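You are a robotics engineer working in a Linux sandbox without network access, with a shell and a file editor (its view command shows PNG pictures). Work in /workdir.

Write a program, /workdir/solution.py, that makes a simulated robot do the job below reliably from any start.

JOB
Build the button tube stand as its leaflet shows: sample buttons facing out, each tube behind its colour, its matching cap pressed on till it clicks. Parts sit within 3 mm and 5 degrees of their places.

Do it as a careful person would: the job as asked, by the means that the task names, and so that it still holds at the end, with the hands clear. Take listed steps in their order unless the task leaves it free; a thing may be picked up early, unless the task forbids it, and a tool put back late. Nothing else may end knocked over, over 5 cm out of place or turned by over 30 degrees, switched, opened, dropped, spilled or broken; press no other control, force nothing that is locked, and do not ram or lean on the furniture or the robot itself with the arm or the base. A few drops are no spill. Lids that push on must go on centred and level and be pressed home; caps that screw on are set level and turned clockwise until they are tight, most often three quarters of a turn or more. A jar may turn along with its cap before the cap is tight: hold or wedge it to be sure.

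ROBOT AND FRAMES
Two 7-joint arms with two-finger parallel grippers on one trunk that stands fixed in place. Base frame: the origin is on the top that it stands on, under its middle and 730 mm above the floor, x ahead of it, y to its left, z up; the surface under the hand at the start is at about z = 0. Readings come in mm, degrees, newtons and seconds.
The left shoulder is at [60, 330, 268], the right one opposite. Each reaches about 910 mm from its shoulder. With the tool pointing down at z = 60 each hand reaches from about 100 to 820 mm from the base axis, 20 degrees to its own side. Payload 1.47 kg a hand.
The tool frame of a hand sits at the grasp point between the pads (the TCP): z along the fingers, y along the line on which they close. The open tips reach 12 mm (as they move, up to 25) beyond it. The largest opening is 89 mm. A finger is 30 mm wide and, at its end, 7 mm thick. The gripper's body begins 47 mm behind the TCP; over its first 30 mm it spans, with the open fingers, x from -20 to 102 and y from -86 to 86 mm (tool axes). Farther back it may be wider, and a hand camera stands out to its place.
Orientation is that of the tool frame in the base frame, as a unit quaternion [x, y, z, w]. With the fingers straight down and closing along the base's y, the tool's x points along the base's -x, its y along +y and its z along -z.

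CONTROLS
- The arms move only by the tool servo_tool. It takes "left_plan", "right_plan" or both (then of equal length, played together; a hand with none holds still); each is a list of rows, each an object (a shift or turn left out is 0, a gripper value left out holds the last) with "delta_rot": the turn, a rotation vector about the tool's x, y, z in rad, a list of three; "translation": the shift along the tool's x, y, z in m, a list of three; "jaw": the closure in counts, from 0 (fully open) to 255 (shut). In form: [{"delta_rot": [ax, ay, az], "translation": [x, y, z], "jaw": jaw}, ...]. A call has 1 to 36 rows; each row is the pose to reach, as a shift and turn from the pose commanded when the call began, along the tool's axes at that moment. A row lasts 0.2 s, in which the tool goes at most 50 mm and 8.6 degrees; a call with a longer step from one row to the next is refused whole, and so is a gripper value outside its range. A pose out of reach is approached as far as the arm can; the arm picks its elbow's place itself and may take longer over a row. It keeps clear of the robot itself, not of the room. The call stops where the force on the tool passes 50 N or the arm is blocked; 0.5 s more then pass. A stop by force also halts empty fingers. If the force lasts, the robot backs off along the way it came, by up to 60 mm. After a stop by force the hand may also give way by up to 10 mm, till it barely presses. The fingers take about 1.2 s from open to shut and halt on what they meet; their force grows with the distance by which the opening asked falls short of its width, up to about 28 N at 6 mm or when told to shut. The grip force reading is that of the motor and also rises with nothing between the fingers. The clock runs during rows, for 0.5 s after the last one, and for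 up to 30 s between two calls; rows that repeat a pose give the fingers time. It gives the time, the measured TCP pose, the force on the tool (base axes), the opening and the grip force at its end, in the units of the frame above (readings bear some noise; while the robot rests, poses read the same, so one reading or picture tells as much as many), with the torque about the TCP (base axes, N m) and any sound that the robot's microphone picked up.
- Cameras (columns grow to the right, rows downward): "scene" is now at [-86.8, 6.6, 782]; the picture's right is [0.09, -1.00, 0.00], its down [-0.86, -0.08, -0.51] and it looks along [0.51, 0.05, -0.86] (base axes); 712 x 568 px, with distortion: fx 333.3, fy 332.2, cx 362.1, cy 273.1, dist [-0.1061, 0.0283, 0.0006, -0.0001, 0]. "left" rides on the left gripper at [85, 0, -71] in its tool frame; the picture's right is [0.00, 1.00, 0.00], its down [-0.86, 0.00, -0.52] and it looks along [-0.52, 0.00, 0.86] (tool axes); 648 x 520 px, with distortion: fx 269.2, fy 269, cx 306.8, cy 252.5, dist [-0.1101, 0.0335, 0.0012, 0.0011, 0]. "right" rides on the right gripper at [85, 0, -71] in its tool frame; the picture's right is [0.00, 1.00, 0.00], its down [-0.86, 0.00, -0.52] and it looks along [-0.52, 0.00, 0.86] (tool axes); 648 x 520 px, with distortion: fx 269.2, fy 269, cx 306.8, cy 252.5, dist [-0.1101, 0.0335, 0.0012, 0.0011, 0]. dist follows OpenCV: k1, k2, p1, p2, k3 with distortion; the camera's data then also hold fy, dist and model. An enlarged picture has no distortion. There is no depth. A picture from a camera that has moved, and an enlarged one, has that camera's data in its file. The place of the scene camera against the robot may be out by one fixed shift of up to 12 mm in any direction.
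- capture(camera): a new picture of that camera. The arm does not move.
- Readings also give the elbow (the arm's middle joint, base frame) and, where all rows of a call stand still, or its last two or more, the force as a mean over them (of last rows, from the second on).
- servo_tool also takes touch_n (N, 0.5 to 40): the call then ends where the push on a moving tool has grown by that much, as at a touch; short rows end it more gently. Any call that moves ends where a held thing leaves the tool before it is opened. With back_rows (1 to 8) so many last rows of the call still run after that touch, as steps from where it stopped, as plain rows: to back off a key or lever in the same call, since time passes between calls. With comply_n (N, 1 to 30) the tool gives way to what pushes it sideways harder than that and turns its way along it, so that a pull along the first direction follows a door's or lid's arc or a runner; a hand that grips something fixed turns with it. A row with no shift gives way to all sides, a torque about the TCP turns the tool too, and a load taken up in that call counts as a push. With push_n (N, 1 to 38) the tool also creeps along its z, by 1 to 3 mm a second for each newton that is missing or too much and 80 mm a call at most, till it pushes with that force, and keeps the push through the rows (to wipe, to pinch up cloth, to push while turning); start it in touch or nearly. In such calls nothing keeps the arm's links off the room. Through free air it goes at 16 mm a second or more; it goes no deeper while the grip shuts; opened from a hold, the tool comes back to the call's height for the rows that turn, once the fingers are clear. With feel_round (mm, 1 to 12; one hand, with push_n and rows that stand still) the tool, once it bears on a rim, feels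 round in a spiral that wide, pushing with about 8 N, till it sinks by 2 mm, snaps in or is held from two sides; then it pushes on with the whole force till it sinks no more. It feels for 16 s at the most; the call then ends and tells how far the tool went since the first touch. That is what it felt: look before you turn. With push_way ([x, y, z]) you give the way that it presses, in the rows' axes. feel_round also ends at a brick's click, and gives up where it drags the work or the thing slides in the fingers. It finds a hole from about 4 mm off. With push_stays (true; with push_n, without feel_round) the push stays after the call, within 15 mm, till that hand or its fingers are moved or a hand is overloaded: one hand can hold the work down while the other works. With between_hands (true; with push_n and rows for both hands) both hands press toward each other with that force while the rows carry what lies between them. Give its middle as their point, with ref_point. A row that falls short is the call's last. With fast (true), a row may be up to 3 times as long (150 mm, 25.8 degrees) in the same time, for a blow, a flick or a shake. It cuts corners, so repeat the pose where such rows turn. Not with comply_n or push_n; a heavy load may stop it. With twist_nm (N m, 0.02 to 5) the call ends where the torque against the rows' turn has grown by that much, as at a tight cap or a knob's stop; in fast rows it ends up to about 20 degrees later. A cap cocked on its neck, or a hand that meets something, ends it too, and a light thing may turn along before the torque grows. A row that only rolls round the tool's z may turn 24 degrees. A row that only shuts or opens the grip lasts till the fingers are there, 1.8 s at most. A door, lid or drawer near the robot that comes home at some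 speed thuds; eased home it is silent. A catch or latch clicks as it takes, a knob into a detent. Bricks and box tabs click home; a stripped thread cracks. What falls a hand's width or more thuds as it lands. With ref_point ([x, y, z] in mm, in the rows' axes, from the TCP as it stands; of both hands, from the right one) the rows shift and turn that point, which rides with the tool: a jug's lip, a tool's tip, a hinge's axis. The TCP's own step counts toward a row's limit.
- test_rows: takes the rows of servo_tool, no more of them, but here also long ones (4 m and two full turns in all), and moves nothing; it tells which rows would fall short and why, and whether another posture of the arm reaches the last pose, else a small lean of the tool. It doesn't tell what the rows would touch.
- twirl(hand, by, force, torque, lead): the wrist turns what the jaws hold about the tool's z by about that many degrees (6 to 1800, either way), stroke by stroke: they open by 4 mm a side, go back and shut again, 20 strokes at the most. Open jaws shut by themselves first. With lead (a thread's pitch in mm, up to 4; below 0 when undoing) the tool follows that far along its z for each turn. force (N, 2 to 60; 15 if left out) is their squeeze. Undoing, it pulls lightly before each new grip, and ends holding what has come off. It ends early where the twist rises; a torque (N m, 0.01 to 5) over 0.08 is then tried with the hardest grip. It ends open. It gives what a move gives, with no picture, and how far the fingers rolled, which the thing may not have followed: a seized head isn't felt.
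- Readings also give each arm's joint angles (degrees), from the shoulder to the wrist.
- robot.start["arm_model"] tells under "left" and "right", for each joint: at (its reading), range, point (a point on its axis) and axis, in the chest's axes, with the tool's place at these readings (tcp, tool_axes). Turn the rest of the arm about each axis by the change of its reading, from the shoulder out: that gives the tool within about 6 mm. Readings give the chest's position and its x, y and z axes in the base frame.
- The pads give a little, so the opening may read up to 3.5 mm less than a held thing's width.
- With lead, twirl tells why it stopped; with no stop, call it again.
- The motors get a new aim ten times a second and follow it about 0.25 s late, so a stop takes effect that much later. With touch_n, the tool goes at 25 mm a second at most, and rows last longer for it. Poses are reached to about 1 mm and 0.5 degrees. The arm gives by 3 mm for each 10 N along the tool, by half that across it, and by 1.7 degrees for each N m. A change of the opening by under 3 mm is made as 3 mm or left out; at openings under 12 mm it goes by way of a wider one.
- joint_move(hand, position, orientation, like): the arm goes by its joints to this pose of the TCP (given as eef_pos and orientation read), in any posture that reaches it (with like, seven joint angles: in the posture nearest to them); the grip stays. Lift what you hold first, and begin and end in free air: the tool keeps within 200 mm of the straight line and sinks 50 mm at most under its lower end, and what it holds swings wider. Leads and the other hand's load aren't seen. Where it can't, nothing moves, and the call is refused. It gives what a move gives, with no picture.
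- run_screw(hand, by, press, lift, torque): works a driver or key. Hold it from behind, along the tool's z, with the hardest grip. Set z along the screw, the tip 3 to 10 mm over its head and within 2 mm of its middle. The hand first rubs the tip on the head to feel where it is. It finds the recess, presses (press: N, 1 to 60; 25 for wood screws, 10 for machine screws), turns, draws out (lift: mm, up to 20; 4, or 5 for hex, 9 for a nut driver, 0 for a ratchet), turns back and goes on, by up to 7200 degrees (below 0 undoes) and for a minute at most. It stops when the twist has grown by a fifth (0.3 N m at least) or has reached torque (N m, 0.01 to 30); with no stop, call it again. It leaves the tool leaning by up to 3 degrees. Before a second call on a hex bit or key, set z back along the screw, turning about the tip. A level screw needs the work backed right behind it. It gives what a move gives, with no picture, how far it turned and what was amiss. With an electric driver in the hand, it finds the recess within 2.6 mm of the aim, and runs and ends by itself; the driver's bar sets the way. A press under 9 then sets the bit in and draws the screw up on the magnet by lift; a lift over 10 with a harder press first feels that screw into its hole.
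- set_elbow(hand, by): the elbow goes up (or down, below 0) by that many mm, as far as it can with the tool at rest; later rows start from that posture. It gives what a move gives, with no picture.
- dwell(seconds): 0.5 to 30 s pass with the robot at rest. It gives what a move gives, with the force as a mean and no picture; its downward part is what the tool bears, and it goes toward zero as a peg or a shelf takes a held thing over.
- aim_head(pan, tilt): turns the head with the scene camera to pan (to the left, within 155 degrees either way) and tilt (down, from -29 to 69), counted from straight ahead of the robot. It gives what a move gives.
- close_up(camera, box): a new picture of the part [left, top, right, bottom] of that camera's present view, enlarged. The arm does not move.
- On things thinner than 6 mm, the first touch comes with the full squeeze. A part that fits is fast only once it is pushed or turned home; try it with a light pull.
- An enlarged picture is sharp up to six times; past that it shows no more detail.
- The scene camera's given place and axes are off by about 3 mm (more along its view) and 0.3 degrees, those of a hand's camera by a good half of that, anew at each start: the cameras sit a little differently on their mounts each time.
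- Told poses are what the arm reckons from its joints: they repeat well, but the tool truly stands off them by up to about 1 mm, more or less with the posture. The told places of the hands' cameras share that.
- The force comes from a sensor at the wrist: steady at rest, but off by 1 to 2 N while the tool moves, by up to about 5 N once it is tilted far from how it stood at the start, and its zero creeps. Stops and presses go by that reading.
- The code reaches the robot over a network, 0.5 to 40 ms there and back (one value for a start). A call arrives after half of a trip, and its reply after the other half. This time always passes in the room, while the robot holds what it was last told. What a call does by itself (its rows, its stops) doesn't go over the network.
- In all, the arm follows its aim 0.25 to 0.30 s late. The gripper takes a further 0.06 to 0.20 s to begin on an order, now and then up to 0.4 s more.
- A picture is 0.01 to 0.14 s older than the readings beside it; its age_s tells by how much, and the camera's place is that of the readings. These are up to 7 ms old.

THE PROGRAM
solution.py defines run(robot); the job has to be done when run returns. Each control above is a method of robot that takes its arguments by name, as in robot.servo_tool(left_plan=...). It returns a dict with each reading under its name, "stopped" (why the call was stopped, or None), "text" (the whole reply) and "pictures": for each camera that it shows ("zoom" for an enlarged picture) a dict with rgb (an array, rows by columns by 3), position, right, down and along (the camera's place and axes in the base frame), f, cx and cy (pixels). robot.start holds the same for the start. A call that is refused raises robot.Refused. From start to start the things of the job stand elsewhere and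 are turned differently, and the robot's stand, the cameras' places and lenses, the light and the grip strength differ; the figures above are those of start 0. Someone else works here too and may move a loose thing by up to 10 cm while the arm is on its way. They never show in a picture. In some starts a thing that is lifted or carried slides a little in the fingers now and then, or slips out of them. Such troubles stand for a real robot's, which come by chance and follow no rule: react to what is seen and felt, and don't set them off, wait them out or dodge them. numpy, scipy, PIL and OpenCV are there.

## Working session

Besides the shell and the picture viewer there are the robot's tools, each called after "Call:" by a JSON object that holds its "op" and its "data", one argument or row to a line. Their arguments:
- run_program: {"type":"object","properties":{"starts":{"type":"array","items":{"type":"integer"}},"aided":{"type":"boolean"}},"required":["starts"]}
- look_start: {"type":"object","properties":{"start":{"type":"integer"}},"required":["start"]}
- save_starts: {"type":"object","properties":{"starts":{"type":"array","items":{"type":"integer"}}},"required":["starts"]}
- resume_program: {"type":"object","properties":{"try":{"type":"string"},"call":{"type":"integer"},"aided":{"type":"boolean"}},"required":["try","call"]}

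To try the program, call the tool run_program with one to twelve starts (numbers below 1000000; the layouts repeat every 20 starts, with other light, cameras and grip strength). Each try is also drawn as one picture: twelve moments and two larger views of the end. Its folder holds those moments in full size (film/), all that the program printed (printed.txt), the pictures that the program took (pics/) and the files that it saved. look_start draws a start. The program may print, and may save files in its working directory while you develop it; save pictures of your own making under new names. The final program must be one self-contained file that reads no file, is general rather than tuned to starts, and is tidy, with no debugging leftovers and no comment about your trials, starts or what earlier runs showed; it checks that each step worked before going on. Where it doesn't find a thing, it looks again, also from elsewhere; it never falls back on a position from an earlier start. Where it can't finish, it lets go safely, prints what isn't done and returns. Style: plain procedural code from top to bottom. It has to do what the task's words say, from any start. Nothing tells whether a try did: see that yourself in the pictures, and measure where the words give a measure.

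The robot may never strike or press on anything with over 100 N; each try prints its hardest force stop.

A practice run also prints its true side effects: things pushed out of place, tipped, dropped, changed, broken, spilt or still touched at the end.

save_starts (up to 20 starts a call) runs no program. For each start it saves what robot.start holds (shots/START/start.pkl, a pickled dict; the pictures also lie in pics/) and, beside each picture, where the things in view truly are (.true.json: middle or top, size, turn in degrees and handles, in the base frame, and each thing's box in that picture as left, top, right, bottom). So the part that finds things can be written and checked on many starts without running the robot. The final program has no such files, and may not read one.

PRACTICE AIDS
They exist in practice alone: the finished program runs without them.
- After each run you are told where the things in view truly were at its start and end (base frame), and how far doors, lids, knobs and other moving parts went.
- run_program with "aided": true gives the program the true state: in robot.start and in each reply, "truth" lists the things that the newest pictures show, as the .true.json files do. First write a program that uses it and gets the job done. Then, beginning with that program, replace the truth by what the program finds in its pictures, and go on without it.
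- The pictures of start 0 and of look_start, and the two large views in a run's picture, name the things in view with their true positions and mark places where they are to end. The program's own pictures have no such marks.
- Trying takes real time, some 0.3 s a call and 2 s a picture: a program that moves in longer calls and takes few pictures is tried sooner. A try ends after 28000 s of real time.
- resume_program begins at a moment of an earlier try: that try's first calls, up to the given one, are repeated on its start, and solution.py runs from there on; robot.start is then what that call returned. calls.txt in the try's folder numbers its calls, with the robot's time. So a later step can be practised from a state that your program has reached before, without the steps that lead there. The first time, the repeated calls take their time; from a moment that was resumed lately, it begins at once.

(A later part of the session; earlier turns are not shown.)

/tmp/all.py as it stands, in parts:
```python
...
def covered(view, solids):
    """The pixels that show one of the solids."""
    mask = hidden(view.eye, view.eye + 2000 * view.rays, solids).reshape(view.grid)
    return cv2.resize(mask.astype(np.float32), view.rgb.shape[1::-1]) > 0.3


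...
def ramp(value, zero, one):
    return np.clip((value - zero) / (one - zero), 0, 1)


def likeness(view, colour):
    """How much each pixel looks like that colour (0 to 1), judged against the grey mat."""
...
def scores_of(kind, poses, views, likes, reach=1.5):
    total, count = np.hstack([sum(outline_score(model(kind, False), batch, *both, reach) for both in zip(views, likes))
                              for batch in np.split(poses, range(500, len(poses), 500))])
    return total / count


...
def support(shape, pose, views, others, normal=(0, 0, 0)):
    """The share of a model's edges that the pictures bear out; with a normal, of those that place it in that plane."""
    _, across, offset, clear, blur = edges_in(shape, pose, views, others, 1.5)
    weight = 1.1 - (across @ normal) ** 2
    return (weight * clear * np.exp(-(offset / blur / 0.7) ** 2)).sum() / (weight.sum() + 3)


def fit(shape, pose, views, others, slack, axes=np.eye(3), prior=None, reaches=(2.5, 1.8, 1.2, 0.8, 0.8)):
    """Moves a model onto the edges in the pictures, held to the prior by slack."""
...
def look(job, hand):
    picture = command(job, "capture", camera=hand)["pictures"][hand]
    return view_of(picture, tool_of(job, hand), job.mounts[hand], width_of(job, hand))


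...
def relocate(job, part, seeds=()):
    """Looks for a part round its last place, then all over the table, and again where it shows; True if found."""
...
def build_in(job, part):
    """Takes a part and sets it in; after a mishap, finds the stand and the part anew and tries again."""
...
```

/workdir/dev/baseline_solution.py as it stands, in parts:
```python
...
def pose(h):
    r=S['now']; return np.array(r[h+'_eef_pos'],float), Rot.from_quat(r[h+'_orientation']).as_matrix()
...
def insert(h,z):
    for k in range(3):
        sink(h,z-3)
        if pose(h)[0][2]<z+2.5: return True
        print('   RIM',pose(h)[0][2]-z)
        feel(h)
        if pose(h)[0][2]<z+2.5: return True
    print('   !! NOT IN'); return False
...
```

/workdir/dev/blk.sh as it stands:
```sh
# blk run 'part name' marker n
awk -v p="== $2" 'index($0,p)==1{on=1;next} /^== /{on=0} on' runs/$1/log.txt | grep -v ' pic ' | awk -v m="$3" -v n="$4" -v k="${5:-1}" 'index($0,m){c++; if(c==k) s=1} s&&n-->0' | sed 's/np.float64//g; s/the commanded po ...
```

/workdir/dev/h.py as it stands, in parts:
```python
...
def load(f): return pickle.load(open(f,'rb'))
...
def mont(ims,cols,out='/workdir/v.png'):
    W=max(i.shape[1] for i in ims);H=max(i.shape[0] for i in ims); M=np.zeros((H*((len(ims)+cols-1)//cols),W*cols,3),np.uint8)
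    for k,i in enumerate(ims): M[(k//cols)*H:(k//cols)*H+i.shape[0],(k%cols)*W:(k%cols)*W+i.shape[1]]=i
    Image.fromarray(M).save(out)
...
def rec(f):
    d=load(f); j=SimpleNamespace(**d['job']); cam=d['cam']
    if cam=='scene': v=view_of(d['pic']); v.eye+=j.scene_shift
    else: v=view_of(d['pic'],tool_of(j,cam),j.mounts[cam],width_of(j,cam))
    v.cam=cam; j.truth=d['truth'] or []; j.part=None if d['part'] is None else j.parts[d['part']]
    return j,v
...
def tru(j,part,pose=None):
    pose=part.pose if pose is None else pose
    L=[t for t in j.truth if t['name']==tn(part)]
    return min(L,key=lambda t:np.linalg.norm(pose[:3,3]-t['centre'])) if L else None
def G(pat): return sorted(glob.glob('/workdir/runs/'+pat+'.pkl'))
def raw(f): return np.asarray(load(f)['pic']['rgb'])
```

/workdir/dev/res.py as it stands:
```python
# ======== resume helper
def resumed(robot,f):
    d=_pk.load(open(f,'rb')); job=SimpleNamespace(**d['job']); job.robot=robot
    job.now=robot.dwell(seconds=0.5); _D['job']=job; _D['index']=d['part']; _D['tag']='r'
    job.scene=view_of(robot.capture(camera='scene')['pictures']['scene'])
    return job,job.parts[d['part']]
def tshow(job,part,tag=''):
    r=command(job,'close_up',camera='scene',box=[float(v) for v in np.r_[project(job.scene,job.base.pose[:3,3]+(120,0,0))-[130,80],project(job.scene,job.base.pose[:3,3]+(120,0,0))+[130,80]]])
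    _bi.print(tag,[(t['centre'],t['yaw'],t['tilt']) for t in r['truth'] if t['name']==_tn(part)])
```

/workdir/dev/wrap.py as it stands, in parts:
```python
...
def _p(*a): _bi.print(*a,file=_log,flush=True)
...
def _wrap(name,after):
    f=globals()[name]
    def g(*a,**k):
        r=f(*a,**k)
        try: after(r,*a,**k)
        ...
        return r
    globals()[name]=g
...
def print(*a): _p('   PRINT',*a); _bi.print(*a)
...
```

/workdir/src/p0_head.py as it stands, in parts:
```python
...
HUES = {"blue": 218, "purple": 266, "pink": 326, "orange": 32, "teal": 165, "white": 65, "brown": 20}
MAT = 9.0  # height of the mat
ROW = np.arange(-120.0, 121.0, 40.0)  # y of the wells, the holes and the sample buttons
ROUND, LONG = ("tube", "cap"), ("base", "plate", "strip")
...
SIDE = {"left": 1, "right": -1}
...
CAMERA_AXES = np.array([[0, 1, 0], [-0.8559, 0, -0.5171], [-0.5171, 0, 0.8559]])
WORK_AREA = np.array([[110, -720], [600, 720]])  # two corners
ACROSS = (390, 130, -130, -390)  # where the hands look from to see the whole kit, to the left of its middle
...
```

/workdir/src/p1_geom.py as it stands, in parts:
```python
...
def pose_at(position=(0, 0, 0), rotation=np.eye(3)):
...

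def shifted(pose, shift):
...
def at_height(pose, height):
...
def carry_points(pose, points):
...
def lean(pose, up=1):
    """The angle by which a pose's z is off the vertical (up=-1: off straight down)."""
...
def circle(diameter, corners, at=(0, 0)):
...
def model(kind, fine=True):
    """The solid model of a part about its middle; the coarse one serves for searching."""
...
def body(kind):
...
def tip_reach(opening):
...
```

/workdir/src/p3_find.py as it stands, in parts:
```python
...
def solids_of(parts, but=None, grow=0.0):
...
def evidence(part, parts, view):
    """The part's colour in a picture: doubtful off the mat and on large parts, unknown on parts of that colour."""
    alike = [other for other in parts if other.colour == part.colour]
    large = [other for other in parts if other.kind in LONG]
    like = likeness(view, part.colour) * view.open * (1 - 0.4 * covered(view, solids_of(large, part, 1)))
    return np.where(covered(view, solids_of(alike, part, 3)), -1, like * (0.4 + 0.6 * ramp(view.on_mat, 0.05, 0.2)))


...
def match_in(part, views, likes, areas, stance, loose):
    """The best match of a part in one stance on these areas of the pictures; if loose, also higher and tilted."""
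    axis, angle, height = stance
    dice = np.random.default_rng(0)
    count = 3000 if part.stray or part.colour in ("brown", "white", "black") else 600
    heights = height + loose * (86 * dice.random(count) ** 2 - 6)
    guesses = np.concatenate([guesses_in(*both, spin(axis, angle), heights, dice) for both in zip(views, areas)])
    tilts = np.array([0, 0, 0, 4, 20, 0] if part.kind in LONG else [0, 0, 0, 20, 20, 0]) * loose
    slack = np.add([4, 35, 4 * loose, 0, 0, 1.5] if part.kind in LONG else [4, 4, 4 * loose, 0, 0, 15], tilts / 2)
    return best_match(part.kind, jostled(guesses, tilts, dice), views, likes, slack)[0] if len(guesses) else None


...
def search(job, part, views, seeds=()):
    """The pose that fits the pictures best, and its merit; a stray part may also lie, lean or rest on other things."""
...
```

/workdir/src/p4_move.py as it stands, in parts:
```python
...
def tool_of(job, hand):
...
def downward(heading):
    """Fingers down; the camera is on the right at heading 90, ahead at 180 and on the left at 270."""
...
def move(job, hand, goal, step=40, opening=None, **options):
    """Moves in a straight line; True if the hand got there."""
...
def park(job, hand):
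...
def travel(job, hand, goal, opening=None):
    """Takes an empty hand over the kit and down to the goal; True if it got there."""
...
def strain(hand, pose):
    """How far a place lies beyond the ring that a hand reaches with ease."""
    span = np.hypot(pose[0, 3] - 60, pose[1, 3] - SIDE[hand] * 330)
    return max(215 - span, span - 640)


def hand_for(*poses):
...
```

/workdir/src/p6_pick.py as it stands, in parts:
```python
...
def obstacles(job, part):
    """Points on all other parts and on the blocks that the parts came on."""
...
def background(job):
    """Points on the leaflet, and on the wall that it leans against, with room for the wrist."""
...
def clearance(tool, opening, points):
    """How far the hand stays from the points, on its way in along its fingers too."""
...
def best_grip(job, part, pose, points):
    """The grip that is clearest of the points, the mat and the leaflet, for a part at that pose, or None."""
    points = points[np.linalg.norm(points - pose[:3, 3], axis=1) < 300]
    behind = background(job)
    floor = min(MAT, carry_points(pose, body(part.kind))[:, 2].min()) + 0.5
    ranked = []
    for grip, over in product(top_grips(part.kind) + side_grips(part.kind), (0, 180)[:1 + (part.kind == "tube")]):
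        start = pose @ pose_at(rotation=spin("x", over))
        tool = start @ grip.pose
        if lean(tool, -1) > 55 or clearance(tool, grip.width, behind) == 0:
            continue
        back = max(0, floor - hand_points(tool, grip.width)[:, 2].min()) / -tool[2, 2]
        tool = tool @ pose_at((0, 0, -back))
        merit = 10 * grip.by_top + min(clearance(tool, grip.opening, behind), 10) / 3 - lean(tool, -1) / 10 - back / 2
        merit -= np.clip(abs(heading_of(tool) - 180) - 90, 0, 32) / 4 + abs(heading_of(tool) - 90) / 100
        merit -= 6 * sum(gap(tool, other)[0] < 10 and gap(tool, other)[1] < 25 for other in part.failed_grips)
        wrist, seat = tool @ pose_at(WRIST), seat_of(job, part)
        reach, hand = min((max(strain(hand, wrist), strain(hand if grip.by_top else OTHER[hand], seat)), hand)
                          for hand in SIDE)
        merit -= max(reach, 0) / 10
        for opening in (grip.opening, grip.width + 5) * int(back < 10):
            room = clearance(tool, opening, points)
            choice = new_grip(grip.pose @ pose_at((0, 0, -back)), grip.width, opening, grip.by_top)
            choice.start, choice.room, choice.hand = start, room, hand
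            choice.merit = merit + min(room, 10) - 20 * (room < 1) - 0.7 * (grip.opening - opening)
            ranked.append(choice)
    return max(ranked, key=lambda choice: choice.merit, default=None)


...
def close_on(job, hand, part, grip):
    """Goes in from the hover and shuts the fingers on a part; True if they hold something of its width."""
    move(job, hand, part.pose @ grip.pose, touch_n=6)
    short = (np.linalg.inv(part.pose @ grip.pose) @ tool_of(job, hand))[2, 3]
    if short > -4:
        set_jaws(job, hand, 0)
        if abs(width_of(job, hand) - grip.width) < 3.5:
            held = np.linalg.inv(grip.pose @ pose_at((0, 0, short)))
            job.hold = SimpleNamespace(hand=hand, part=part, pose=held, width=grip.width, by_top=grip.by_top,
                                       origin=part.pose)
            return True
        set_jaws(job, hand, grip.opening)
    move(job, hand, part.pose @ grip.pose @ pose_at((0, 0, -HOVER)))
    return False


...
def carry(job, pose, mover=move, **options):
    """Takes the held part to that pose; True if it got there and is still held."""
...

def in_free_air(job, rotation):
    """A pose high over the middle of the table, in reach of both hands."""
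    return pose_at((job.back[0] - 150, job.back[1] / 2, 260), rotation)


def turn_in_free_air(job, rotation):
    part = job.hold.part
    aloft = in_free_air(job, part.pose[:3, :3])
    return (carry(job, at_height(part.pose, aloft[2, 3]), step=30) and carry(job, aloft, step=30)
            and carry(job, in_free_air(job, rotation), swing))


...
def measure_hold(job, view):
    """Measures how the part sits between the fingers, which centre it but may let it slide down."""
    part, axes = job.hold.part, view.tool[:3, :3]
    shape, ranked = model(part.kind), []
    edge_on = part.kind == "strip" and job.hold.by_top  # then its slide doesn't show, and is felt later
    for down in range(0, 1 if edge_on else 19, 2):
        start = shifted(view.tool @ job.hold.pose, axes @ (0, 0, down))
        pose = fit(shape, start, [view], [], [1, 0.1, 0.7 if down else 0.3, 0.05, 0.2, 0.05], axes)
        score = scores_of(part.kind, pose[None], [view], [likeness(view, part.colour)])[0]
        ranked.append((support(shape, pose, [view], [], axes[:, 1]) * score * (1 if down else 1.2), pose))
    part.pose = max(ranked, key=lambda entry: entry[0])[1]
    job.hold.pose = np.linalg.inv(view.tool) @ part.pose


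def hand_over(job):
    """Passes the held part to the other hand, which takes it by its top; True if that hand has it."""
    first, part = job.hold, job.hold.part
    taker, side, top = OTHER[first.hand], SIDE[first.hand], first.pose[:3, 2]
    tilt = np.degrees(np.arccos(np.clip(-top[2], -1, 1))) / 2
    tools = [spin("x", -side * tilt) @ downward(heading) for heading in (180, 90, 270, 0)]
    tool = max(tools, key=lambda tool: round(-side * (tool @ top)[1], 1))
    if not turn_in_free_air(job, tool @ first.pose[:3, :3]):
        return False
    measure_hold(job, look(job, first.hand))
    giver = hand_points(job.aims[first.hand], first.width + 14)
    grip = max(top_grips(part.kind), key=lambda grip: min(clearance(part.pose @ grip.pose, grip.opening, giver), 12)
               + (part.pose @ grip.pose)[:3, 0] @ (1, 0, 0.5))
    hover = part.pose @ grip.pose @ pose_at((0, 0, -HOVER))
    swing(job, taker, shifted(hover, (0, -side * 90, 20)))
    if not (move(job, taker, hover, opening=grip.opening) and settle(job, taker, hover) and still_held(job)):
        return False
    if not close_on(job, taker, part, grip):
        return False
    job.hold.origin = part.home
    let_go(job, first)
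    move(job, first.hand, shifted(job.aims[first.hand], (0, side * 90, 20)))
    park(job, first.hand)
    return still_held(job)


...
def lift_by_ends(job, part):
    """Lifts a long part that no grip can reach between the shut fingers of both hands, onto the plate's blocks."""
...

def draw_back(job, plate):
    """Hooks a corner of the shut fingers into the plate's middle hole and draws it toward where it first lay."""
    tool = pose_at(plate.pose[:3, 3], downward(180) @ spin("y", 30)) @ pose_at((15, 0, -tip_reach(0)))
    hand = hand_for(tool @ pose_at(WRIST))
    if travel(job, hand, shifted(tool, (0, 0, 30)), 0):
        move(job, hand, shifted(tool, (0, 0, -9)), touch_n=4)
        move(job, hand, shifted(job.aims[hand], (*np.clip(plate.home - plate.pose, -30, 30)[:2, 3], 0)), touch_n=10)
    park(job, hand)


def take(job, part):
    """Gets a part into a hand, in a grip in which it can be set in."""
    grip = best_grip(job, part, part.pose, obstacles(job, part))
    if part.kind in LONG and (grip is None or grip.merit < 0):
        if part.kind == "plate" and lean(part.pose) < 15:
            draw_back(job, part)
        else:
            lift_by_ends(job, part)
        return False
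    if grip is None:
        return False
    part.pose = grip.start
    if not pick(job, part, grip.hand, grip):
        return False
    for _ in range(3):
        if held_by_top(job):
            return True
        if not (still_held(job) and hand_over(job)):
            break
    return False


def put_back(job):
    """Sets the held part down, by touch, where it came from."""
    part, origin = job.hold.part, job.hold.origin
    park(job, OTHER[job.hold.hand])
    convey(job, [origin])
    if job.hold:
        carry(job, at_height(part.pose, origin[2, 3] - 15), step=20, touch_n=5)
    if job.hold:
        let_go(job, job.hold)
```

```bash
cd /workdir; bash dev/blk.sh 028_start32 "blue cap" "   grip" 34 | cut -c1-150; echo; bash dev/blk.sh 028_start37 "purple tube" "hand_over True" 24| cut -c1-150; grep -n "^def drag\|^def pull\|^def draw" -A22 dev/src_0520/p6_pick.py dev/src_0600/p6_pick.py | cut -d- -f3- | head -30
```

```text
 grip (False, (46.71768042533574), (13.2), (12.1))
 448 r 789.6 joint at [ 415. -373.8 204.6] hd 217.8 ln 0.2 F [-0.1, 0.0, -0.2] w 87.6 J [ -7 -20 0 141 0 59 -45] 
 449 r 791.1 servo at [ 414.8 -374. 155.3] hd 217.9 ln 0.2 F [0.0, 0.5, -0.1] w 47.6 J [ -7 -16 -1 146 0 50 -45] 
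 450 r 794.9 servo at [ 414.7 -373.9 75.1] hd 217.9 ln 0.3 F [-0.2, 0.3, -0.4] w 47.6 J [ -6 -5 -1 151 0 34 -45] {'touch_n': 6} 
 track blue cap sup 0.88 moved [-0.46 0.75 -0. ] err [-0.84 0.87 1. ] yaw 0.00 tilt 180.0/180
 452 r 795.9 servo at [ 413.7 -373.4 75.2] hd 217.9 ln 0.2 F [0.0, -0.1, 0.0] w 47.6 J [ -6 -5 -1 151 0 34 -45] 
 453 r 797.8 servo at [ 413.9 -372.8 40.2] hd 217.9 ln 0.3 F [0.1, 0.4, 0.0] w 47.6 J [ -6 1 -1 152 0 27 -44] {'touch_n': 6} 
 454 r 799.2 servo at [ 413.9 -372.8 40.2] hd 217.9 ln 0.3 F [0.1, 0.4, 0.2] w 32.8 J [ -6 1 -1 152 0 26 -44] 
 by_top False
 455 r 801.5 servo at [ 413.3 -372.4 279.4] hd 217.8 ln 0.4 F [-0.1, 0.1, -0.7] w 32.8 J [ -6 -24 -1 131 -1 72 -44] 
 456 r 804.1 servo at [390.6 -98.8 279.6] hd 217.8 ln 0.3 F [0.1, 0.1, -0.4] w 32.8 J [ 8 -16 24 123 6 72 -8] 
 457 r 806.3 joint at [ 390.3 -120.3 260.4] hd 0.0 ln 90.0 F [0.1, 0.2, -0.4] w 32.8 J [ 26 -4 -33 150 83 92 -56] 
 hold blue cap [-0.3 0. 20.19] err [-1. -1.11 -0.61] yaw 0.00 tilt 90.0/89
 459 l 809.7 joint at [389.9 41. 279.9] hd 89.9 ln 89.9 F [-0.6, -0.5, -1.0] w 87.6 J [ 98 -58 -78 151 67 32 -135] 
 460 l 810.9 servo at [389.8 -48.7 260.2] hd 89.8 ln 90.0 F [-0.8, 0.0, -1.0] w 44.4 J [ 123 -66 -84 142 84 17 -155] 
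 461 l 811.6 servo at [389.7 -48.6 260.5] hd 89.8 ln 90.0 F [-0.5, -0.3, -1.0] w 44.4 J [ 123 -66 -84 142 85 17 -156] 
 462 l 813.5 servo at [389.7 -83.2 260.3] hd 90.2 ln 90.0 F [-0.8, -0.5, -1.0] w 44.4 J [ 131 -67 -85 137 95 14 -166] {'touch_n': 6} 
 463 l 814.7 servo at [390.5 -83.3 260.3] hd 90.2 ln 90.0 F [1.1, -1.6, -0.7] w 32.8 J [ 131 -67 -85 136 95 14 -166] 
 464 r 815.9 servo at [ 390. -119.9 260.4] hd 180.1 ln 89.8 F [0.2, 0.3, -0.2] w 46.8 J [ 26 -4 -33 150 83 92 -56] 
 465 r 817.0 servo at [ 389.8 -165.2 260.3] hd 180.0 ln 89.8 F [0.4, 0.5, -0.5] w 46.8 J [ 22 -3 -37 148 76 98 -56] 
 466 r 818.2 servo at [ 390. -255.1 279.9] hd 180.0 ln 89.8 F [0.4, 0.3, -0.3] w 46.8 J [ 13 2 -44 140 65 110 -56] 
 467 r 820.2 joint at [ 300. -449.8 329.8] hd 269.8 ln 0.3 F [0.2, 0.2, -0.2] w 46.8 J [ -27 -41 0 135 0 86 -117] 
 !! hand_over True
 by_top True
 468 l 820.9 servo at [390.2 -83.8 260.1] hd 90.0 ln 90.0 F [-0.7, -0.6, -0.8] w 32.8 J [ 131 -67 -85 136 95 14 -166] 
 469 l 821.7 servo at [390.6 -83. 260. ] hd 90.2 ln 90.0 F [-0.7, -0.6, -0.7] w 32.8 J [ 131 -67 -85 136 95 14 -165] 
 470 l 824.5 joint at [406.2 -52.8 443.7] hd 72.2 ln 41.5 F [0.3, -0.1, -1.7] w 32.8 J [ 85 -6 -50 97 36 76 -79] stopped (left hand): the arm was bloc
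 !! set_in blue cap False
 check blue cap False err [ -88.24 -106.79 -154. ] yaw 0.00 tilt 0.0/89
 471 l 826.4 servo at [405.3 -50.6 270.3] hd 72.5 ln 41.4 F [-0.7, -0.7, -1.3] w 32.8 J [ 82 -2 -48 120 47 57 -99] 
 472 l 827.3 servo at [392.8 -90.3 272.2] hd 72.5 ln 41.4 F [-0.7, -0.6, -1.1] w 32.8 J [ 84 1 -45 118 50 56 -96] 
 473 l 829.3 joint at [ 390. -100.2 277.5] hd 341.6 ln 0.3 F [-0.7, -0.5, -0.8] w 32.8 J [ 51 12 2 93 0 74 -146] 
 474 l 832.0 servo at [ 389.8 -100.7 75.2] hd 341.7 ln 0.2 F [-0.9, -0.7, -0.9] w 32.8 J [ 49 25 4 111 -2 44 -144] 
 475 l 834.0 servo at [ 433.1 -289.8 75.5] hd 341.7 ln 0.3 F [-0.9, -1.1, -0.7] w 32.8 J [ 58 76 3 20 -3 83 -139] 

 !! hand_over True
 hold purple tube [-0.01 0.01 47.81] err [-0.32 1.17 -1.74] yaw 0.00 tilt 44.8/135
 by_top False
 162 r 282.8 servo at [340.4 -32.5 294.3] hd 200.9 ln 44.8 F [0.2, -0.1, 0.2] w 27.6 J [ 36 -31 -5 147 49 49 -12] 
 163 r 283.5 servo at [341.7 -34.4 294.1] hd 200.7 ln 44.8 F [0.3, -0.1, -0.3] w 27.6 J [ 36 -31 -5 147 49 49 -12] 
 164 r 285.6 joint at [340.6 -48. 259.6] hd 180.2 ln 89.8 F [0.3, -0.3, -0.5] w 27.6 J [ 86 -45 -72 159 80 45 -56] 
 hold purple tube [ 0.21 0.01 65.9 ] err [-0.53 20.9 0.52] yaw 0.00 tilt 90.1/90
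 166 l 288.0 joint at [340. 188.5 279.2] hd 90.0 ln 90.1 F [0.7, 0.4, 0.7] w 42.5 J [ 42 -29 -63 157 60 82 -76] 
 167 l 289.3 servo at [339.8 98.8 259.6] hd 90.0 ln 90.2 F [0.7, 0.5, 0.8] w 42.5 J [ 54 -24 -55 160 80 73 -84] 
 168 l 290.1 servo at [339.8 98.9 259.8] hd 90.2 ln 90.1 F [0.6, 0.4, 0.9] w 42.5 J [ 54 -24 -55 160 80 73 -84] 
 169 l 292.1 servo at [340.1 63.8 259.5] hd 90.0 ln 90.2 F [0.5, 0.6, 0.7] w 42.5 J [ 58 -22 -52 160 88 71 -87] {'touch_n': 6} 
 170 l 293.7 servo at [340.6 65. 259. ] hd 90.2 ln 90.1 F [0.5, 0.8, 0.8] w 0.0 J [ 58 -22 -52 160 88 71 -87] STOP 1 (left hand): the held thing left 
 171 l 295.0 servo at [340.7 65. 258.9] hd 90.2 ln 90.1 F [0.5, 0.5, 1.0] w 41.9 J [ 58 -22 -52 160 88 71 -87] 
 172 l 295.8 servo at [339.8 100.2 258.8] hd 90.2 ln 90.1 F [0.8, 0.3, 0.8] w 41.9 J [ 53 -24 -55 160 80 74 -85] 
 !! hand_over False
 !! take purple tube False
 173 l 298.1 joint at [299.6 450.2 330. ] hd 90.2 ln 0.3 F [0.0, 0.0, 0.3] w 41.9 J [ -27 -42 0 135 0 86 -117] 
 174 r 298.9 servo at [341. -49.4 259.3] hd 180.2 ln 89.8 F [0.4, -0.7, -0.5] w 27.6 J [ 86 -45 -72 159 80 45 -55] 
 175 r 299.6 servo at [340.9 -66.6 260.5] hd 180.3 ln 89.8 F [0.3, 0.1, -0.8] w 27.6 J [ 81 -46 -72 160 74 47 -52] 
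 REFUSED joint_move it found no way there; nothing moved
 REFUSED joint_move it found no way there; nothing moved
 176 r 308.0 servo at [341.1 -68.2 73.2] hd 180.2 ln 89.5 F [0.2, -0.3, 0.3] w 27.6 J [ 118 -59 -123 149 67 43 -81] {'touch_n': 5} STOP 11 (right hand
 177 r 309.2 servo at [340.8 -66.2 78. ] hd 194.4 ln 89.0 F [1.2, 0.9, 14.9] w 39.7 J [ 118 -58 -122 150 68 42 -81] 
 178 r 310.3 servo at [ 339.3 -107.8 78.7] hd 207.0 ln 89.8 F [1.2, 6.5, 12.0] w 40.0 J [ 112 -54 -125 151 60 49 -77] 
```

```bash
cd /workdir; grep -h "^   hold" runs/028_*/log.txt | awk '{ if (match($0,/err \[[^]]*\]/)) { s=substr($0,RSTART+5,RLENGTH-6); n=split(s,a," "); m=0; for(i=1;i<=n;i++){v=a[i]<0?-a[i]:a[i]; if(v>m)m=v}; if (m>3.5) print } }' | cut -c1-150; ls runs/028_start37/*purple_tube*; python - <<'E'
import sys; sys.path.insert(0,'dev')
from h import *
fs=G('028_start37/*purple_tube_hand_over*')+G('028_start28/*white_tube_hand_over*')[:1]+G('028_start34/*white_tube_hand_over*')[:2]
print(fs)
mont([raw(f) for f in fs[:6]],3)
E
```

```text
   hold pink tube [ 0.08  0.   45.3 ] err [248.82  33.27 139.4 ] yaw 0.00 tilt 0.4/90
   hold black tube [-0.3   0.   45.57] err [-130.32  -89.3   121.43] yaw 0.00 tilt 0.5/90
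   hold white tube [-14.01   0.    30.36] err [ -0.07 -10.07 -10.27] yaw 0.00 tilt 45.0/45
   hold white tube [ 0.09  0.   53.74] err [-0.6   5.12 -5.87] yaw 0.00 tilt 44.7/45
   hold white tube [ 0.2   0.   53.73] err [ 0.36  1.02 -7.53] yaw 0.00 tilt 0.4/0
   hold pink tube [ 0.04 -0.   46.5 ] err [204.24   3.17 139.2 ] yaw 0.00 tilt 0.4/90
   hold black tube [-14.37  -0.    21.25] err [-0.13  6.9  -3.51] yaw 0.00 tilt 44.9/133
   hold purple tube [ 0.17 -0.   45.51] err [-177.72 -216.6   106.29] yaw 0.00 tilt 0.5/0
   hold pink tube [-0.01 -0.   45.5 ] err [-116.18  -28.97  130.5 ] yaw 0.00 tilt 0.4/90
   hold white tube [-0.19 -0.   46.38] err [  19.2  -368.32  148.12] yaw 0.00 tilt 0.4/90
   hold white tube [-14.06   0.    16.4 ] err [ 1.22 -3.63 -4.24] yaw 0.00 tilt 45.2/45
   hold white tube [-0.5   0.   49.77] err [ 0.11  1.05 -4.37] yaw 0.00 tilt 0.4/0
   hold purple tube [ 0.18 -0.   46.21] err [-177.23 -215.31  106.79] yaw 0.00 tilt 0.4/0
   hold pink tube [-0.04 -0.   46.3 ] err [196.72  25.79 139.6 ] yaw 0.00 tilt 0.4/90
   hold orange tube [ 0.03 -0.   63.71] err [-88.57   1.15 119.59] yaw 0.00 tilt 0.4/90
   hold blue tube [ 0.17 -0.   45.72] err [ -72.35 -268.6   138.18] yaw 0.00 tilt 0.4/90
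   hold pink tube [-0.01 -0.   45.5 ] err [ -1.59 -68.39 130.3 ] yaw 0.00 tilt 0.5/90
   hold white tube [ 0.06 -0.   46.41] err [-59.61 -32.64  99.6 ] yaw 0.00 tilt 0.6/0
   hold purple tube [-0.08 -0.01 45.89] err [-177.86 -219.3   107.11] yaw 0.00 tilt 0.4/0
   hold white tube [-23.95   0.    24.33] err [ 0.68  8.16 34.88] yaw 0.00 tilt 44.9/109
   hold white tube [-14.57  -0.    28.66] err [-0.57 -7.98 -4.6 ] yaw 0.00 tilt 44.9/45
   hold blue cap [ 0.13 -0.   17.01] err [-81.48  55.39 116.69] yaw 0.00 tilt 0.4/0
   hold blue tube [ 0.13  0.   45.51] err [-184.03 -150.68  138.09] yaw 0.00 tilt 0.4/90
   hold black tube [-0.19 -0.   46.39] err [-113.43 -309.14   90.61] yaw 0.00 tilt 0.4/0
   hold white tube [ 0.1  -0.01 64.23] err [  0.01   1.5  -18.12] yaw 0.00 tilt 0.5/0
   hold white tube [ 0.04 -0.01 64.23] err [ -0.5    1.27 -18.23] yaw 0.00 tilt 0.4/0
   hold white tube [-0.35 -0.   64.19] err [ -1.48 -18.19   0.58] yaw 0.00 tilt 90.0/90
   hold white tube [ 0.07 -0.01 46.41] err [ -1.2  -16.99  -0.49] yaw 0.00 tilt 90.0/90
   hold white tube [-0.02 -0.02 50.42] err [ -0.55 -13.89   0.19] yaw 0.00 tilt 89.9/90
   hold white tube [-0.11 -0.01 46.18] err [ -0.65 -13.07   0.29] yaw 0.00 tilt 90.1/90
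   hold white tube [-0.42 -0.01 46.15] err [ -0.7    1.33 -13.05] yaw 0.00 tilt 0.4/0
   hold blue cap [ 0.07  0.   34.74] err [-82.73  57.21  98.86] yaw 0.00 tilt 0.4/0
   hold purple tube [-0.14 -0.   45.39] err [-177.13 -217.16  106.81] yaw 0.00 tilt 0.4/0
   hold pink tube [ 0.11 -0.   46.3 ] err [-53.86  47.8  130.1 ] yaw 0.00 tilt 0.5/90
   hold purple cap [-0.54 -0.   16.45] err [-99.26 289.42 117.25] yaw 0.00 tilt 0.5/0
   hold purple tube [ 0.21  0.01 65.9 ] err [-0.53 20.9   0.52] yaw 0.00 tilt 90.1/90
   hold purple tube [-14.01  -0.01  21.97] err [-0.63  5.83 -2.81] yaw 0.00 tilt 45.2/45
   hold pink tube [-0.14 -0.   46.3 ] err [-140.03  -22.24  129.9 ] yaw 0.00 tilt 0.4/90
   hold pink tube [-13.84   0.    22.8 ] err [-0.07 -5.01 -2.12] yaw 0.00 tilt 45.0/45
   hold orange tube [-0.   -0.   47.46] err [-115.02 -139.36  104.74] yaw 0.00 tilt 0.5/0
   hold black tube [-0.    0.   49.79] err [-111.06 -310.94   86.61] yaw 0.00 tilt 0.5/0
   hold purple cap [ 0.16 -0.   16.61] err [-68.41  38.18 117.39] yaw 0.00 tilt 0.4/0
runs/028_start37/023_purple_tube_pick_left.pkl
runs/028_start37/024_purple_tube_build_in_left.pkl
runs/028_start37/025_purple_tube_relocate_left.pkl
runs/028_start37/026_purple_tube_relocate_left.pkl
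runs/028_start37/027_purple_tube_relocate_left.pkl
runs/028_start37/028_purple_tube_relocate_scene.pkl
runs/028_start37/029_purple_tube_relocate_left.pkl
runs/028_start37/030_purple_tube_relocate_left.pkl
runs/028_start37/031_purple_tube_relocate_left.pkl
runs/028_start37/032_purple_tube_relocate_scene.pkl
runs/028_start37/033_purple_tube_pick_left.pkl
runs/028_start37/034_purple_tube_hand_over_left.pkl
runs/028_start37/035_purple_tube_held_by_top_right.pkl
runs/028_start37/036_purple_tube_hand_over_right.pkl
runs/028_start37/037_purple_tube_build_in_left.pkl
runs/028_start37/038_purple_tube_relocate_right.pkl
runs/028_start37/039_purple_tube_relocate_right.pkl
runs/028_start37/040_purple_tube_relocate_right.pkl
runs/028_start37/041_purple_tube_relocate_scene.pkl
runs/028_start37/042_purple_tube_pick_right.pkl
runs/028_start37/043_purple_tube_hand_over_right.pkl
runs/028_start37/044_purple_tube_held_by_top_left.pkl
runs/028_start37/045_purple_tube_set_in_left.pkl
runs/028_start37/046_purple_tube_set_in_left.pkl
['/workdir/runs/028_start37/034_purple_tube_hand_over_left.pkl', '/workdir/runs/028_start37/036_purple_tube_hand_over_right.pkl', '/workdir/runs/028_start37/043_purple_tube_hand_over_right.pkl', '/workdir/runs/028_start28/094_white_tube_hand_over_left.pkl', '/workdir/runs/028_start34/086_white_tube_hand_over_left.pkl', '/workdir/runs/028_start34/103_white_tube_hand_over_left.pkl']
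```

View /workdir/v.png

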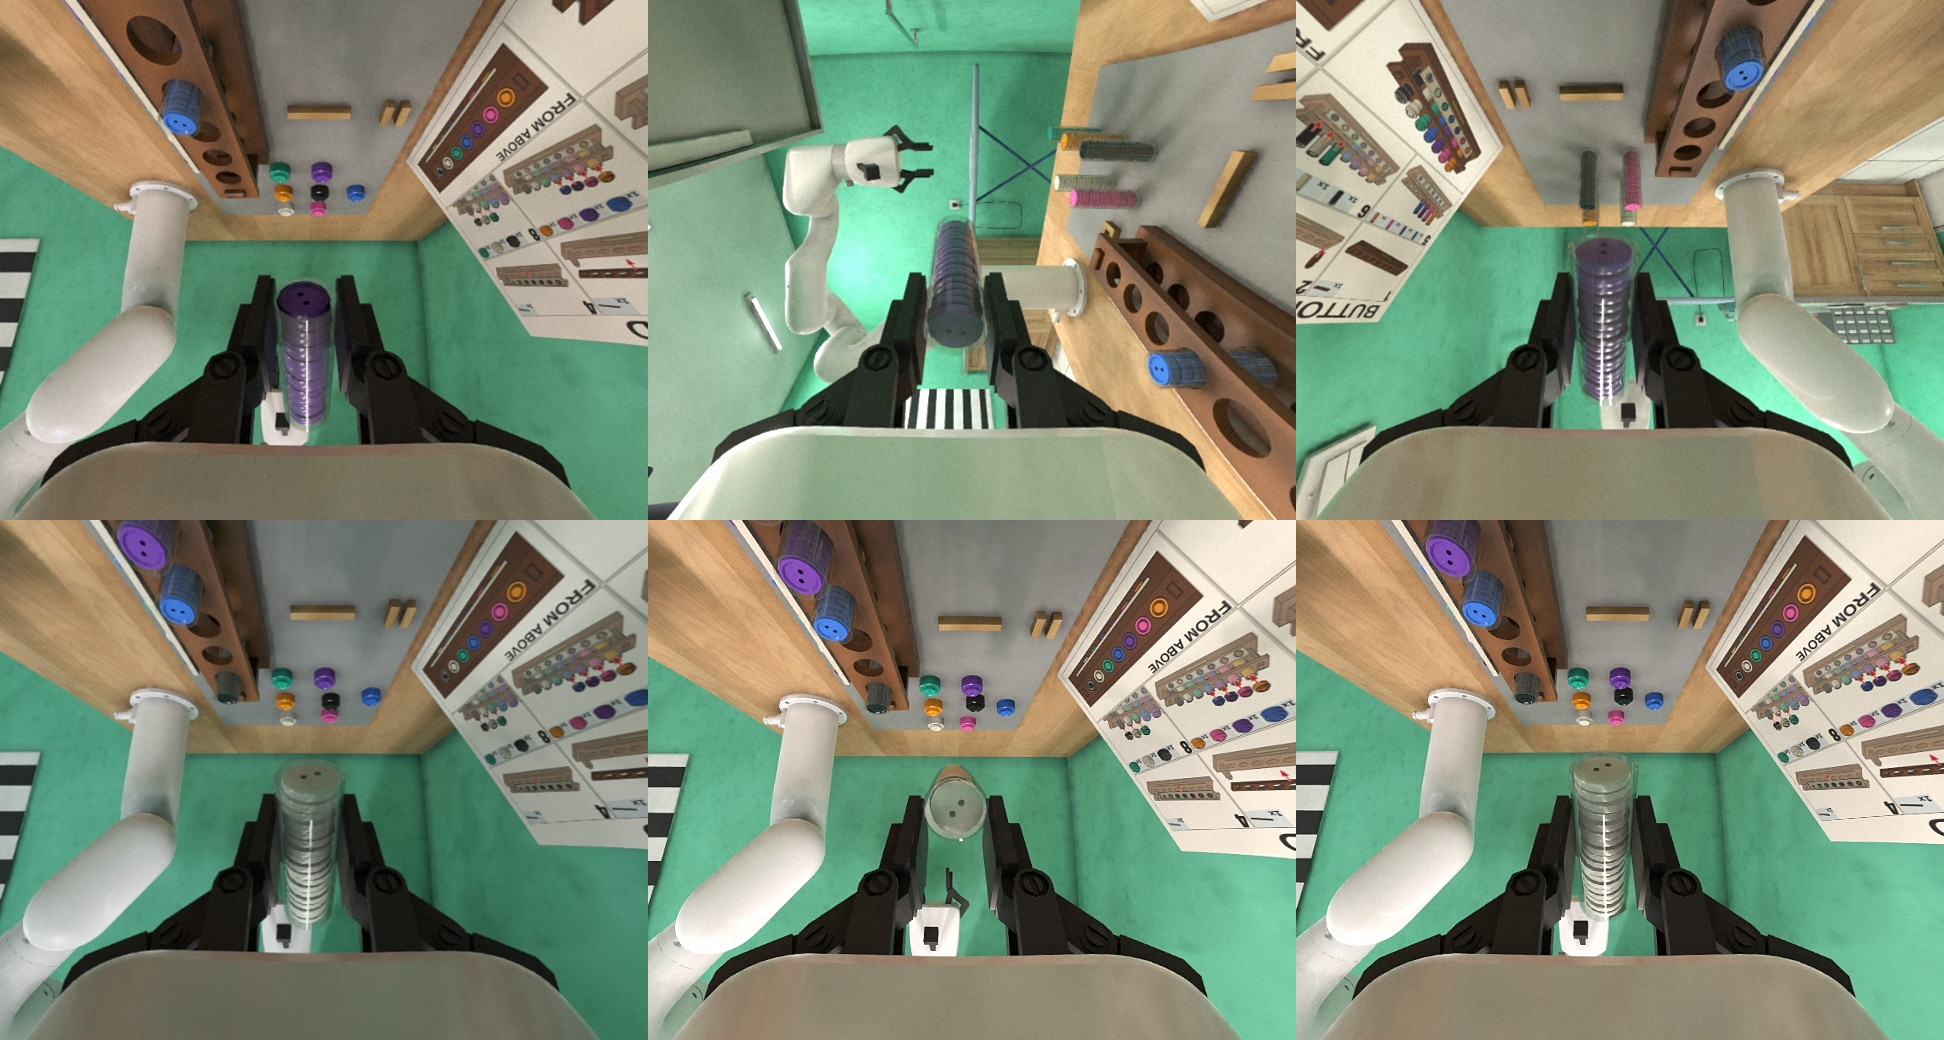

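```bash
cd /workdir; cat > dev/s3.py <<'E'
import sys; sys.path.insert(0,'/workdir/dev')
from h import *
def one(f):
    j,v=rec(f); h=j.hold
    if h is None or h.hand!=v.cam: return None
    part=h.part; pose=v.tool@h.pose; t=tru(j,part,pose)
    if t is None or np.linalg.norm(pose[:3,3]-t['centre'])>30: tz=None
    else: tz=round(float((np.array(t['centre'])-pose[:3,3])@v.tool[:3,2]),1)
    axes=v.tool[:3,:3]; shape=model(part.kind); R=[]
    for down in range(0,19,2):
        start=shifted(pose,axes@(0,0,down)); p=fit(shape,start,[v],[],[1,.1,.7 if down else .3,.05,.2,.05],axes)
        sc=scores_of(part.kind,p[None],[v],[likeness(v,part.colour)])[0]; R.append((support(shape,p,[v],[],axes[:,1]),sc))
    return f,part.name,tz,np.array(R),round(h.pose[2,3],1),t and t['tilt'],round(lean(pose))
if __name__=='__main__':
    from multiprocessing import Pool
    fs=[f for f in G('02[08]_*/*set_in*')+G('028_*/*held_by_top*') if 'strip' not in f]
    with Pool(2) as P: out=[r for r in P.imap(one,fs,8) if r]
    pickle.dump(out,open('/tmp/s3.pkl','wb')); print(len(out))
E
time OMP_NUM_THREADS=1 python dev/s3.py; python - <<'E'
import pickle,numpy as np
np.set_printoptions(precision=2,suppress=True,linewidth=200)
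out=pickle.load(open('/tmp/s3.pkl','rb'))
print(sum(r[2] is not None for r in out))
for f,n,tz,R,hz,tt,ln in out:
    m=R[:,0]*R[:,1]; k=1+m[1:].argmax(); ratio=m[k]/m[0]
    if (ratio>1.1 and k>1) or (tz is not None and abs(tz)>3.5): print(f[14:52],hz,'true',tz,'best',2*k,f'ratio {ratio:.2f} sup {R[0,0]:.2f}->{R[k,0]:.2f} sc {R[0,1]:.2f}->{R[k,1]:.2f}',tt,ln)
E
```

```text
367
321
020_start32/009_end_piece_set_in_right 30.9 true 13.5 best 12 ratio 1.83 sup 0.35->0.51 sc 0.29->0.37 3 0
020_start32/010_end_piece_set_in_right 30.9 true 9.7 best 10 ratio 2.84 sup 0.37->0.81 sc 0.31->0.41 1 0
020_start32/048_blue_tube_set_in_left. 45.5 true 14.9 best 16 ratio 2.66 sup 0.40->0.59 sc 0.27->0.49 1 0
020_start32/057_blue_tube_set_in_right 45.8 true 0.8 best 4 ratio 74.51 sup 0.28->0.43 sc 0.00->0.17 19 0
020_start32/058_blue_tube_set_in_right 45.8 true 0.1 best 4 ratio 453.95 sup 0.25->0.45 sc 0.00->0.17 20 0
020_start33/012_end_piece_set_in_right 30.8 true 6.8 best 8 ratio 2.98 sup 0.27->0.72 sc 0.34->0.38 1 0
020_start40/030_orange_tube_set_in_lef 45.2 true -0.4 best 4 ratio 1.12 sup 0.52->0.60 sc 0.40->0.38 1 1
028_start28/103_white_tube_set_in_righ 53.7 true -7.5 best 8 ratio 0.82 sup 0.51->0.45 sc 0.17->0.16 0 0
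028_start30/132_white_tube_set_in_righ 49.8 true -4.4 best 4 ratio 1.16 sup 0.47->0.40 sc 0.16->0.22 0 0
028_start31/068_orange_tube_set_in_lef 45.7 true None best 18 ratio 4.45 sup 0.17->0.15 sc 0.01->0.03 90 0
028_start33/009_end_piece_set_in_left. 30.7 true 7.8 best 8 ratio 3.15 sup 0.26->0.68 sc 0.35->0.42 1 0
028_start35/086_white_tube_set_in_left 46.2 true -13.1 best 8 ratio 1.02 sup 0.46->0.50 sc 0.37->0.35 0 0
028_start35/102_blue_cap_set_in_right. 16.7 true None best 18 ratio inf sup 0.40->0.38 sc 0.00->0.00 0 0
028_start37/081_black_tube_set_in_left 45.8 true None best 4 ratio 1.24 sup 0.26->0.33 sc 0.08->0.08 0 0
028_start28/102_white_tube_held_by_top 45.7 true 0.3 best 8 ratio 1.66 sup 0.45->0.47 sc 0.16->0.25 45 45
028_start29/128_black_tube_held_by_top 46.1 true 3.4 best 6 ratio 1.31 sup 0.41->0.42 sc 0.45->0.57 134 45
028_start29/130_black_tube_held_by_top 45.5 true 1.8 best 4 ratio 1.81 sup 0.41->0.50 sc 0.36->0.53 89 90
028_start30/058_pink_tube_held_by_top_ 46.4 true -3.6 best 16 ratio 0.91 sup 0.46->0.50 sc 0.32->0.27 135 45
028_start30/060_pink_tube_held_by_top_ 46.1 true 2.7 best 4 ratio 3.15 sup 0.41->0.54 sc 0.20->0.48 90 90
028_start30/131_white_tube_held_by_top 45.9 true 0.3 best 4 ratio 1.34 sup 0.53->0.53 sc 0.20->0.26 45 45
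028_start31/064_pink_tube_held_by_top_ 46.0 true 3.4 best 4 ratio 1.69 sup 0.48->0.57 sc 0.36->0.51 90 90
028_start35/074_white_tube_held_by_top 46.2 true -0.1 best 18 ratio 1.31 sup 0.44->0.46 sc 0.20->0.25 0 1
028_start35/081_white_tube_held_by_top 46.2 true -0.2 best 18 ratio 1.51 sup 0.41->0.43 sc 0.12->0.17 0 0
028_start35/083_white_tube_held_by_top 46.4 true 17.0 best 14 ratio 1.09 sup 0.49->0.49 sc 0.27->0.30 90 90
028_start35/085_white_tube_held_by_top 46.2 true -13.1 best 2 ratio 0.91 sup 0.42->0.46 sc 0.33->0.28 90 90
028_start35/098_teal_tube_held_by_top_ 45.6 true 3.3 best 6 ratio 1.86 sup 0.39->0.48 sc 0.24->0.36 90 90
028_start36/100_white_tube_held_by_top 46.0 true 0.1 best 6 ratio 1.17 sup 0.47->0.45 sc 0.10->0.13 0 0
028_start37/044_purple_tube_held_by_to 45.7 true 3.3 best 6 ratio 9.59 sup 0.43->0.56 sc 0.02->0.18 45 45
028_start37/061_pink_tube_held_by_top_ 45.5 true 4.3 best 4 ratio 2.34 sup 0.40->0.56 sc 0.31->0.52 45 45
real	0m52.795s
user	1m41.016s
sys	0m3.048s
<stdin>:6: RuntimeWarning: invalid value encountered in scalar divide
<stdin>:6: RuntimeWarning: divide by zero encountered in scalar divide
```

```bash
cd /workdir; python - <<'E'
def sub(f,a,b):
    s=open(f).read(); assert s.count(a)==1,(f,a[:50],s.count(a)); open(f,'w').write(s.replace(a,b))
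f='src/p6_pick.py'; s=open(f).read()
a=s.index('def draw_back('); b=s.index('def take(')
s=s[:a]+'''def drag(job, part):
    """Presses the shut fingers on a part that no grip can reach, and drags it toward where one can."""
    points = obstacles(job, part)
    ways = [np.r_[way, 0] for way in circle(60, 12)]
    grips = [best_grip(job, part, shifted(part.pose, way), points) for way in ways]
    way = ways[np.argmax([grip.merit if grip else -100 for grip in grips])]
    points = np.vstack([points, background(job)])
    height = carry_points(part.pose, body(part.kind))[:, 2].max() + tip_reach(0)
    tool = max((pose_at((*part.pose[:2, 3], height), downward(heading)) for heading in range(90, 271, 15)),
               key=lambda tool: min(clearance(tool, 0, points), clearance(shifted(tool, way), 0, points)))
    hand = hand_for(tool)
    if travel(job, hand, shifted(tool, (0, 0, 10)), 0):
        move(job, hand, shifted(tool, (0, 0, -30)), touch_n=4)
        move(job, hand, shifted(job.aims[hand], way), 2, push_n=5)
    park(job, hand)


'''+s[b:]
open(f,'w').write(s)
sub(f,'''    if part.kind in LONG and (grip is None or grip.merit < 0):
        if part.kind == "plate" and lean(part.pose) < 15:
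            draw_back(job, part)
        else:
            lift_by_ends(job, part)
        return False
    if grip is None:
        return False
''','''    if grip is None or grip.merit < -5:
        if part.kind == "strip":
            lift_by_ends(job, part)
        else:
            drag(job, part)
        return False
''')
sub(f,'''    floor = min(MAT, carry_points(pose, body(part.kind))[:, 2].min()) + 0.5
''','''    floor = 0.5 + MAT * (carry_points(pose, body(part.kind))[:, 2].min() > MAT / 2)
''')
sub(f,'''    if short > -4:
''','''    if short > -7:
''')
sub(f,'''by_top=grip.by_top,
                                       origin=part.pose)''','''by_top=grip.by_top,
                                       origin=tool_of(job, hand))''')
sub(f,'''    job.hold.origin = part.home
''','''    job.hold.origin = part.home @ grip.pose
''')
sub(f,'''    part, origin = job.hold.part, job.hold.origin
''','''    part, origin = job.hold.part, job.hold.origin @ job.hold.pose
''')
sub(f,'''    measure_hold(job, look(job, first.hand))
''','')
sub(f,'''axes[:, 1]) * score * (1 if down else 1.2), pose))''','''axes[:, 1]) * (score + 0.15) * (1 if down else 1.45), pose))''')
sub(f,'''def in_free_air(job, rotation):
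    """A pose high over the middle of the table, in reach of both hands."""
    return pose_at((job.back[0] - 150, job.back[1] / 2, 260), rotation)


def turn_in_free_air(job, rotation):
    part = job.hold.part
    aloft = in_free_air(job, part.pose[:3, :3])
    return (carry(job, at_height(part.pose, aloft[2, 3]), step=30) and carry(job, aloft, step=30)
            and carry(job, in_free_air(job, rotation), swing))
''','''def turn_in_free_air(job, rotation):
    part = job.hold.part
    return (carry(job, at_height(part.pose, FREE_AIR[2]), step=30)
            and carry(job, pose_at(FREE_AIR, part.pose[:3, :3]), step=30)
            and carry(job, pose_at(FREE_AIR, rotation), swing))
''')
sub('src/p0_head.py','''HOVER =''','''FREE_AIR = (345, 0, 260)  # a place high over the table, in reach of both hands
HOVER =''')
sub('src/p4_move.py','''    """How far a place lies beyond the ring that a hand reaches with ease."""
    span = np.hypot(pose[0, 3] - 60, pose[1, 3] - SIDE[hand] * 330)
    return max(215 - span, span - 640)''','''    """How far a place lies beyond the ring that a hand reaches with ease, or too near the other hand."""
    span = np.hypot(pose[0, 3] - 60, pose[1, 3] - SIDE[hand] * 330)
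    return max(215 - span, span - 640, 3 * (-SIDE[hand] * pose[1, 3] - 270))''')
sub('src/p3_find.py','''    return np.where(covered(view, solids_of(alike, part, 3)), -1, like * (0.4 + 0.6 * ramp(view.on_mat, 0.05, 0.2)))''',
'''    if part.colour in COMMON:
        like = like * (0.4 + 0.6 * ramp(view.on_mat, 0.05, 0.2))
    return np.where(covered(view, solids_of(alike, part, 3)), -1, like)''')
sub('src/p3_find.py','''part.colour in ("brown", "white", "black") else 600''','''part.colour in COMMON else 600''')
sub('src/p0_head.py','''MAT = 9.0''','''COMMON = ("brown", "orange", "white", "black", "teal")  # colours that the room round the mat may have too
MAT = 9.0''')
sub('src/p0_head.py','[[110, -720]','[[0, -720]')
E
grep -n "WORK_AREA" src/*; cat > dev/mkstate.py <<'E'
import sys,pickle,base64,glob,re,os
S=[]
for pat in sys.argv[1:]:
    f=sorted(glob.glob('/workdir/runs/'+pat+'*relocate_scene.pkl'))[0]
    d=pickle.load(open(f,'rb')); d['pic']=None; d['truth']=None; S.append(d)
    print(f[14:],re.search(r'pic (\d+) '+os.path.basename(f)[:-4],open(os.path.dirname(f)+'/log.txt').read())[1],d['job']['now']['clock'])
open('/workdir/dev/state.py','w').write("import base64\n_STATE=_pk.loads(base64.b64decode(%r))\n"%base64.b64encode(pickle.dumps(S)))
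E
python - <<'E'
s=open('/workdir/dev/res.py').read()
s=s.replace("def resumed(robot,f):\n    d=_pk.load(open(f,'rb'));","def resumed(robot):\n    d=min(_STATE,key=lambda d:abs(d['job']['now']['clock']-robot.start['clock']));")
open('/workdir/dev/res.py','w').write(s)
E
cat > dev/xP.py <<'E'
_wrap('drag',lambda r,job,part:tshow(job,part,'dragged'))
def run(robot):
    job,part=resumed(robot); _D['cap']=job.now['clock']+420
    try:
        print(relocate(job,part,[part.pose])); tshow(job,part,'before')
        print(build_in(job,part))
        for h in SIDE: park(job,h)
    except Exception: _p('CRASH',_tb.format_exc()); _bi.print('CRASH',_tb.format_exc()[-200:])
E
python dev/mkstate.py '025_start25/*holed_plate' '028_start36/*pink_tube' '028_start33/*blue_tube' '025_start22/02*end_piece' '028_start29/*purple_cap' '028_start29/*pink_tube'; ./mk.sh dev/res.py dev/state.py dev/xP.py
```

```text
src/p0_head.py:58:WORK_AREA = np.array([[0, -720], [600, 720]])  # two corners
src/p2_view.py:30:    mat = ((places > WORK_AREA[0]) & (places < WORK_AREA[1])).all(1).reshape(view.grid)
src/p3_find.py:32:    return poses[((places[:, :2] > WORK_AREA[0]) & (places[:, :2] < WORK_AREA[1])).all(1)]
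src/p3_find.py:66:    if pose[0, 3] > WORK_AREA[1, 0] or carry_points(pose, body(part.kind))[:, 2].min() < -3:
src/p8_run.py:19:    job = SimpleNamespace(robot=robot, now=robot.start, heard="", hold=None, parked=set(), scene_shift=np.zeros(3), back=np.array([WORK_AREA[1, 0], 0, 0]),
025_start25/040_holed_plate_relocate_scene.pkl 177 349.0
028_start36/046_pink_tube_relocate_scene.pkl 203 346.9
028_start33/027_blue_tube_relocate_scene.pkl 123 213.5
025_start22/025_end_piece_relocate_scene.pkl 113 213.6
028_start29/152_purple_cap_relocate_scene.pkl 685 1293.9
028_start29/047_pink_tube_relocate_scene.pkl 206 342.3
```

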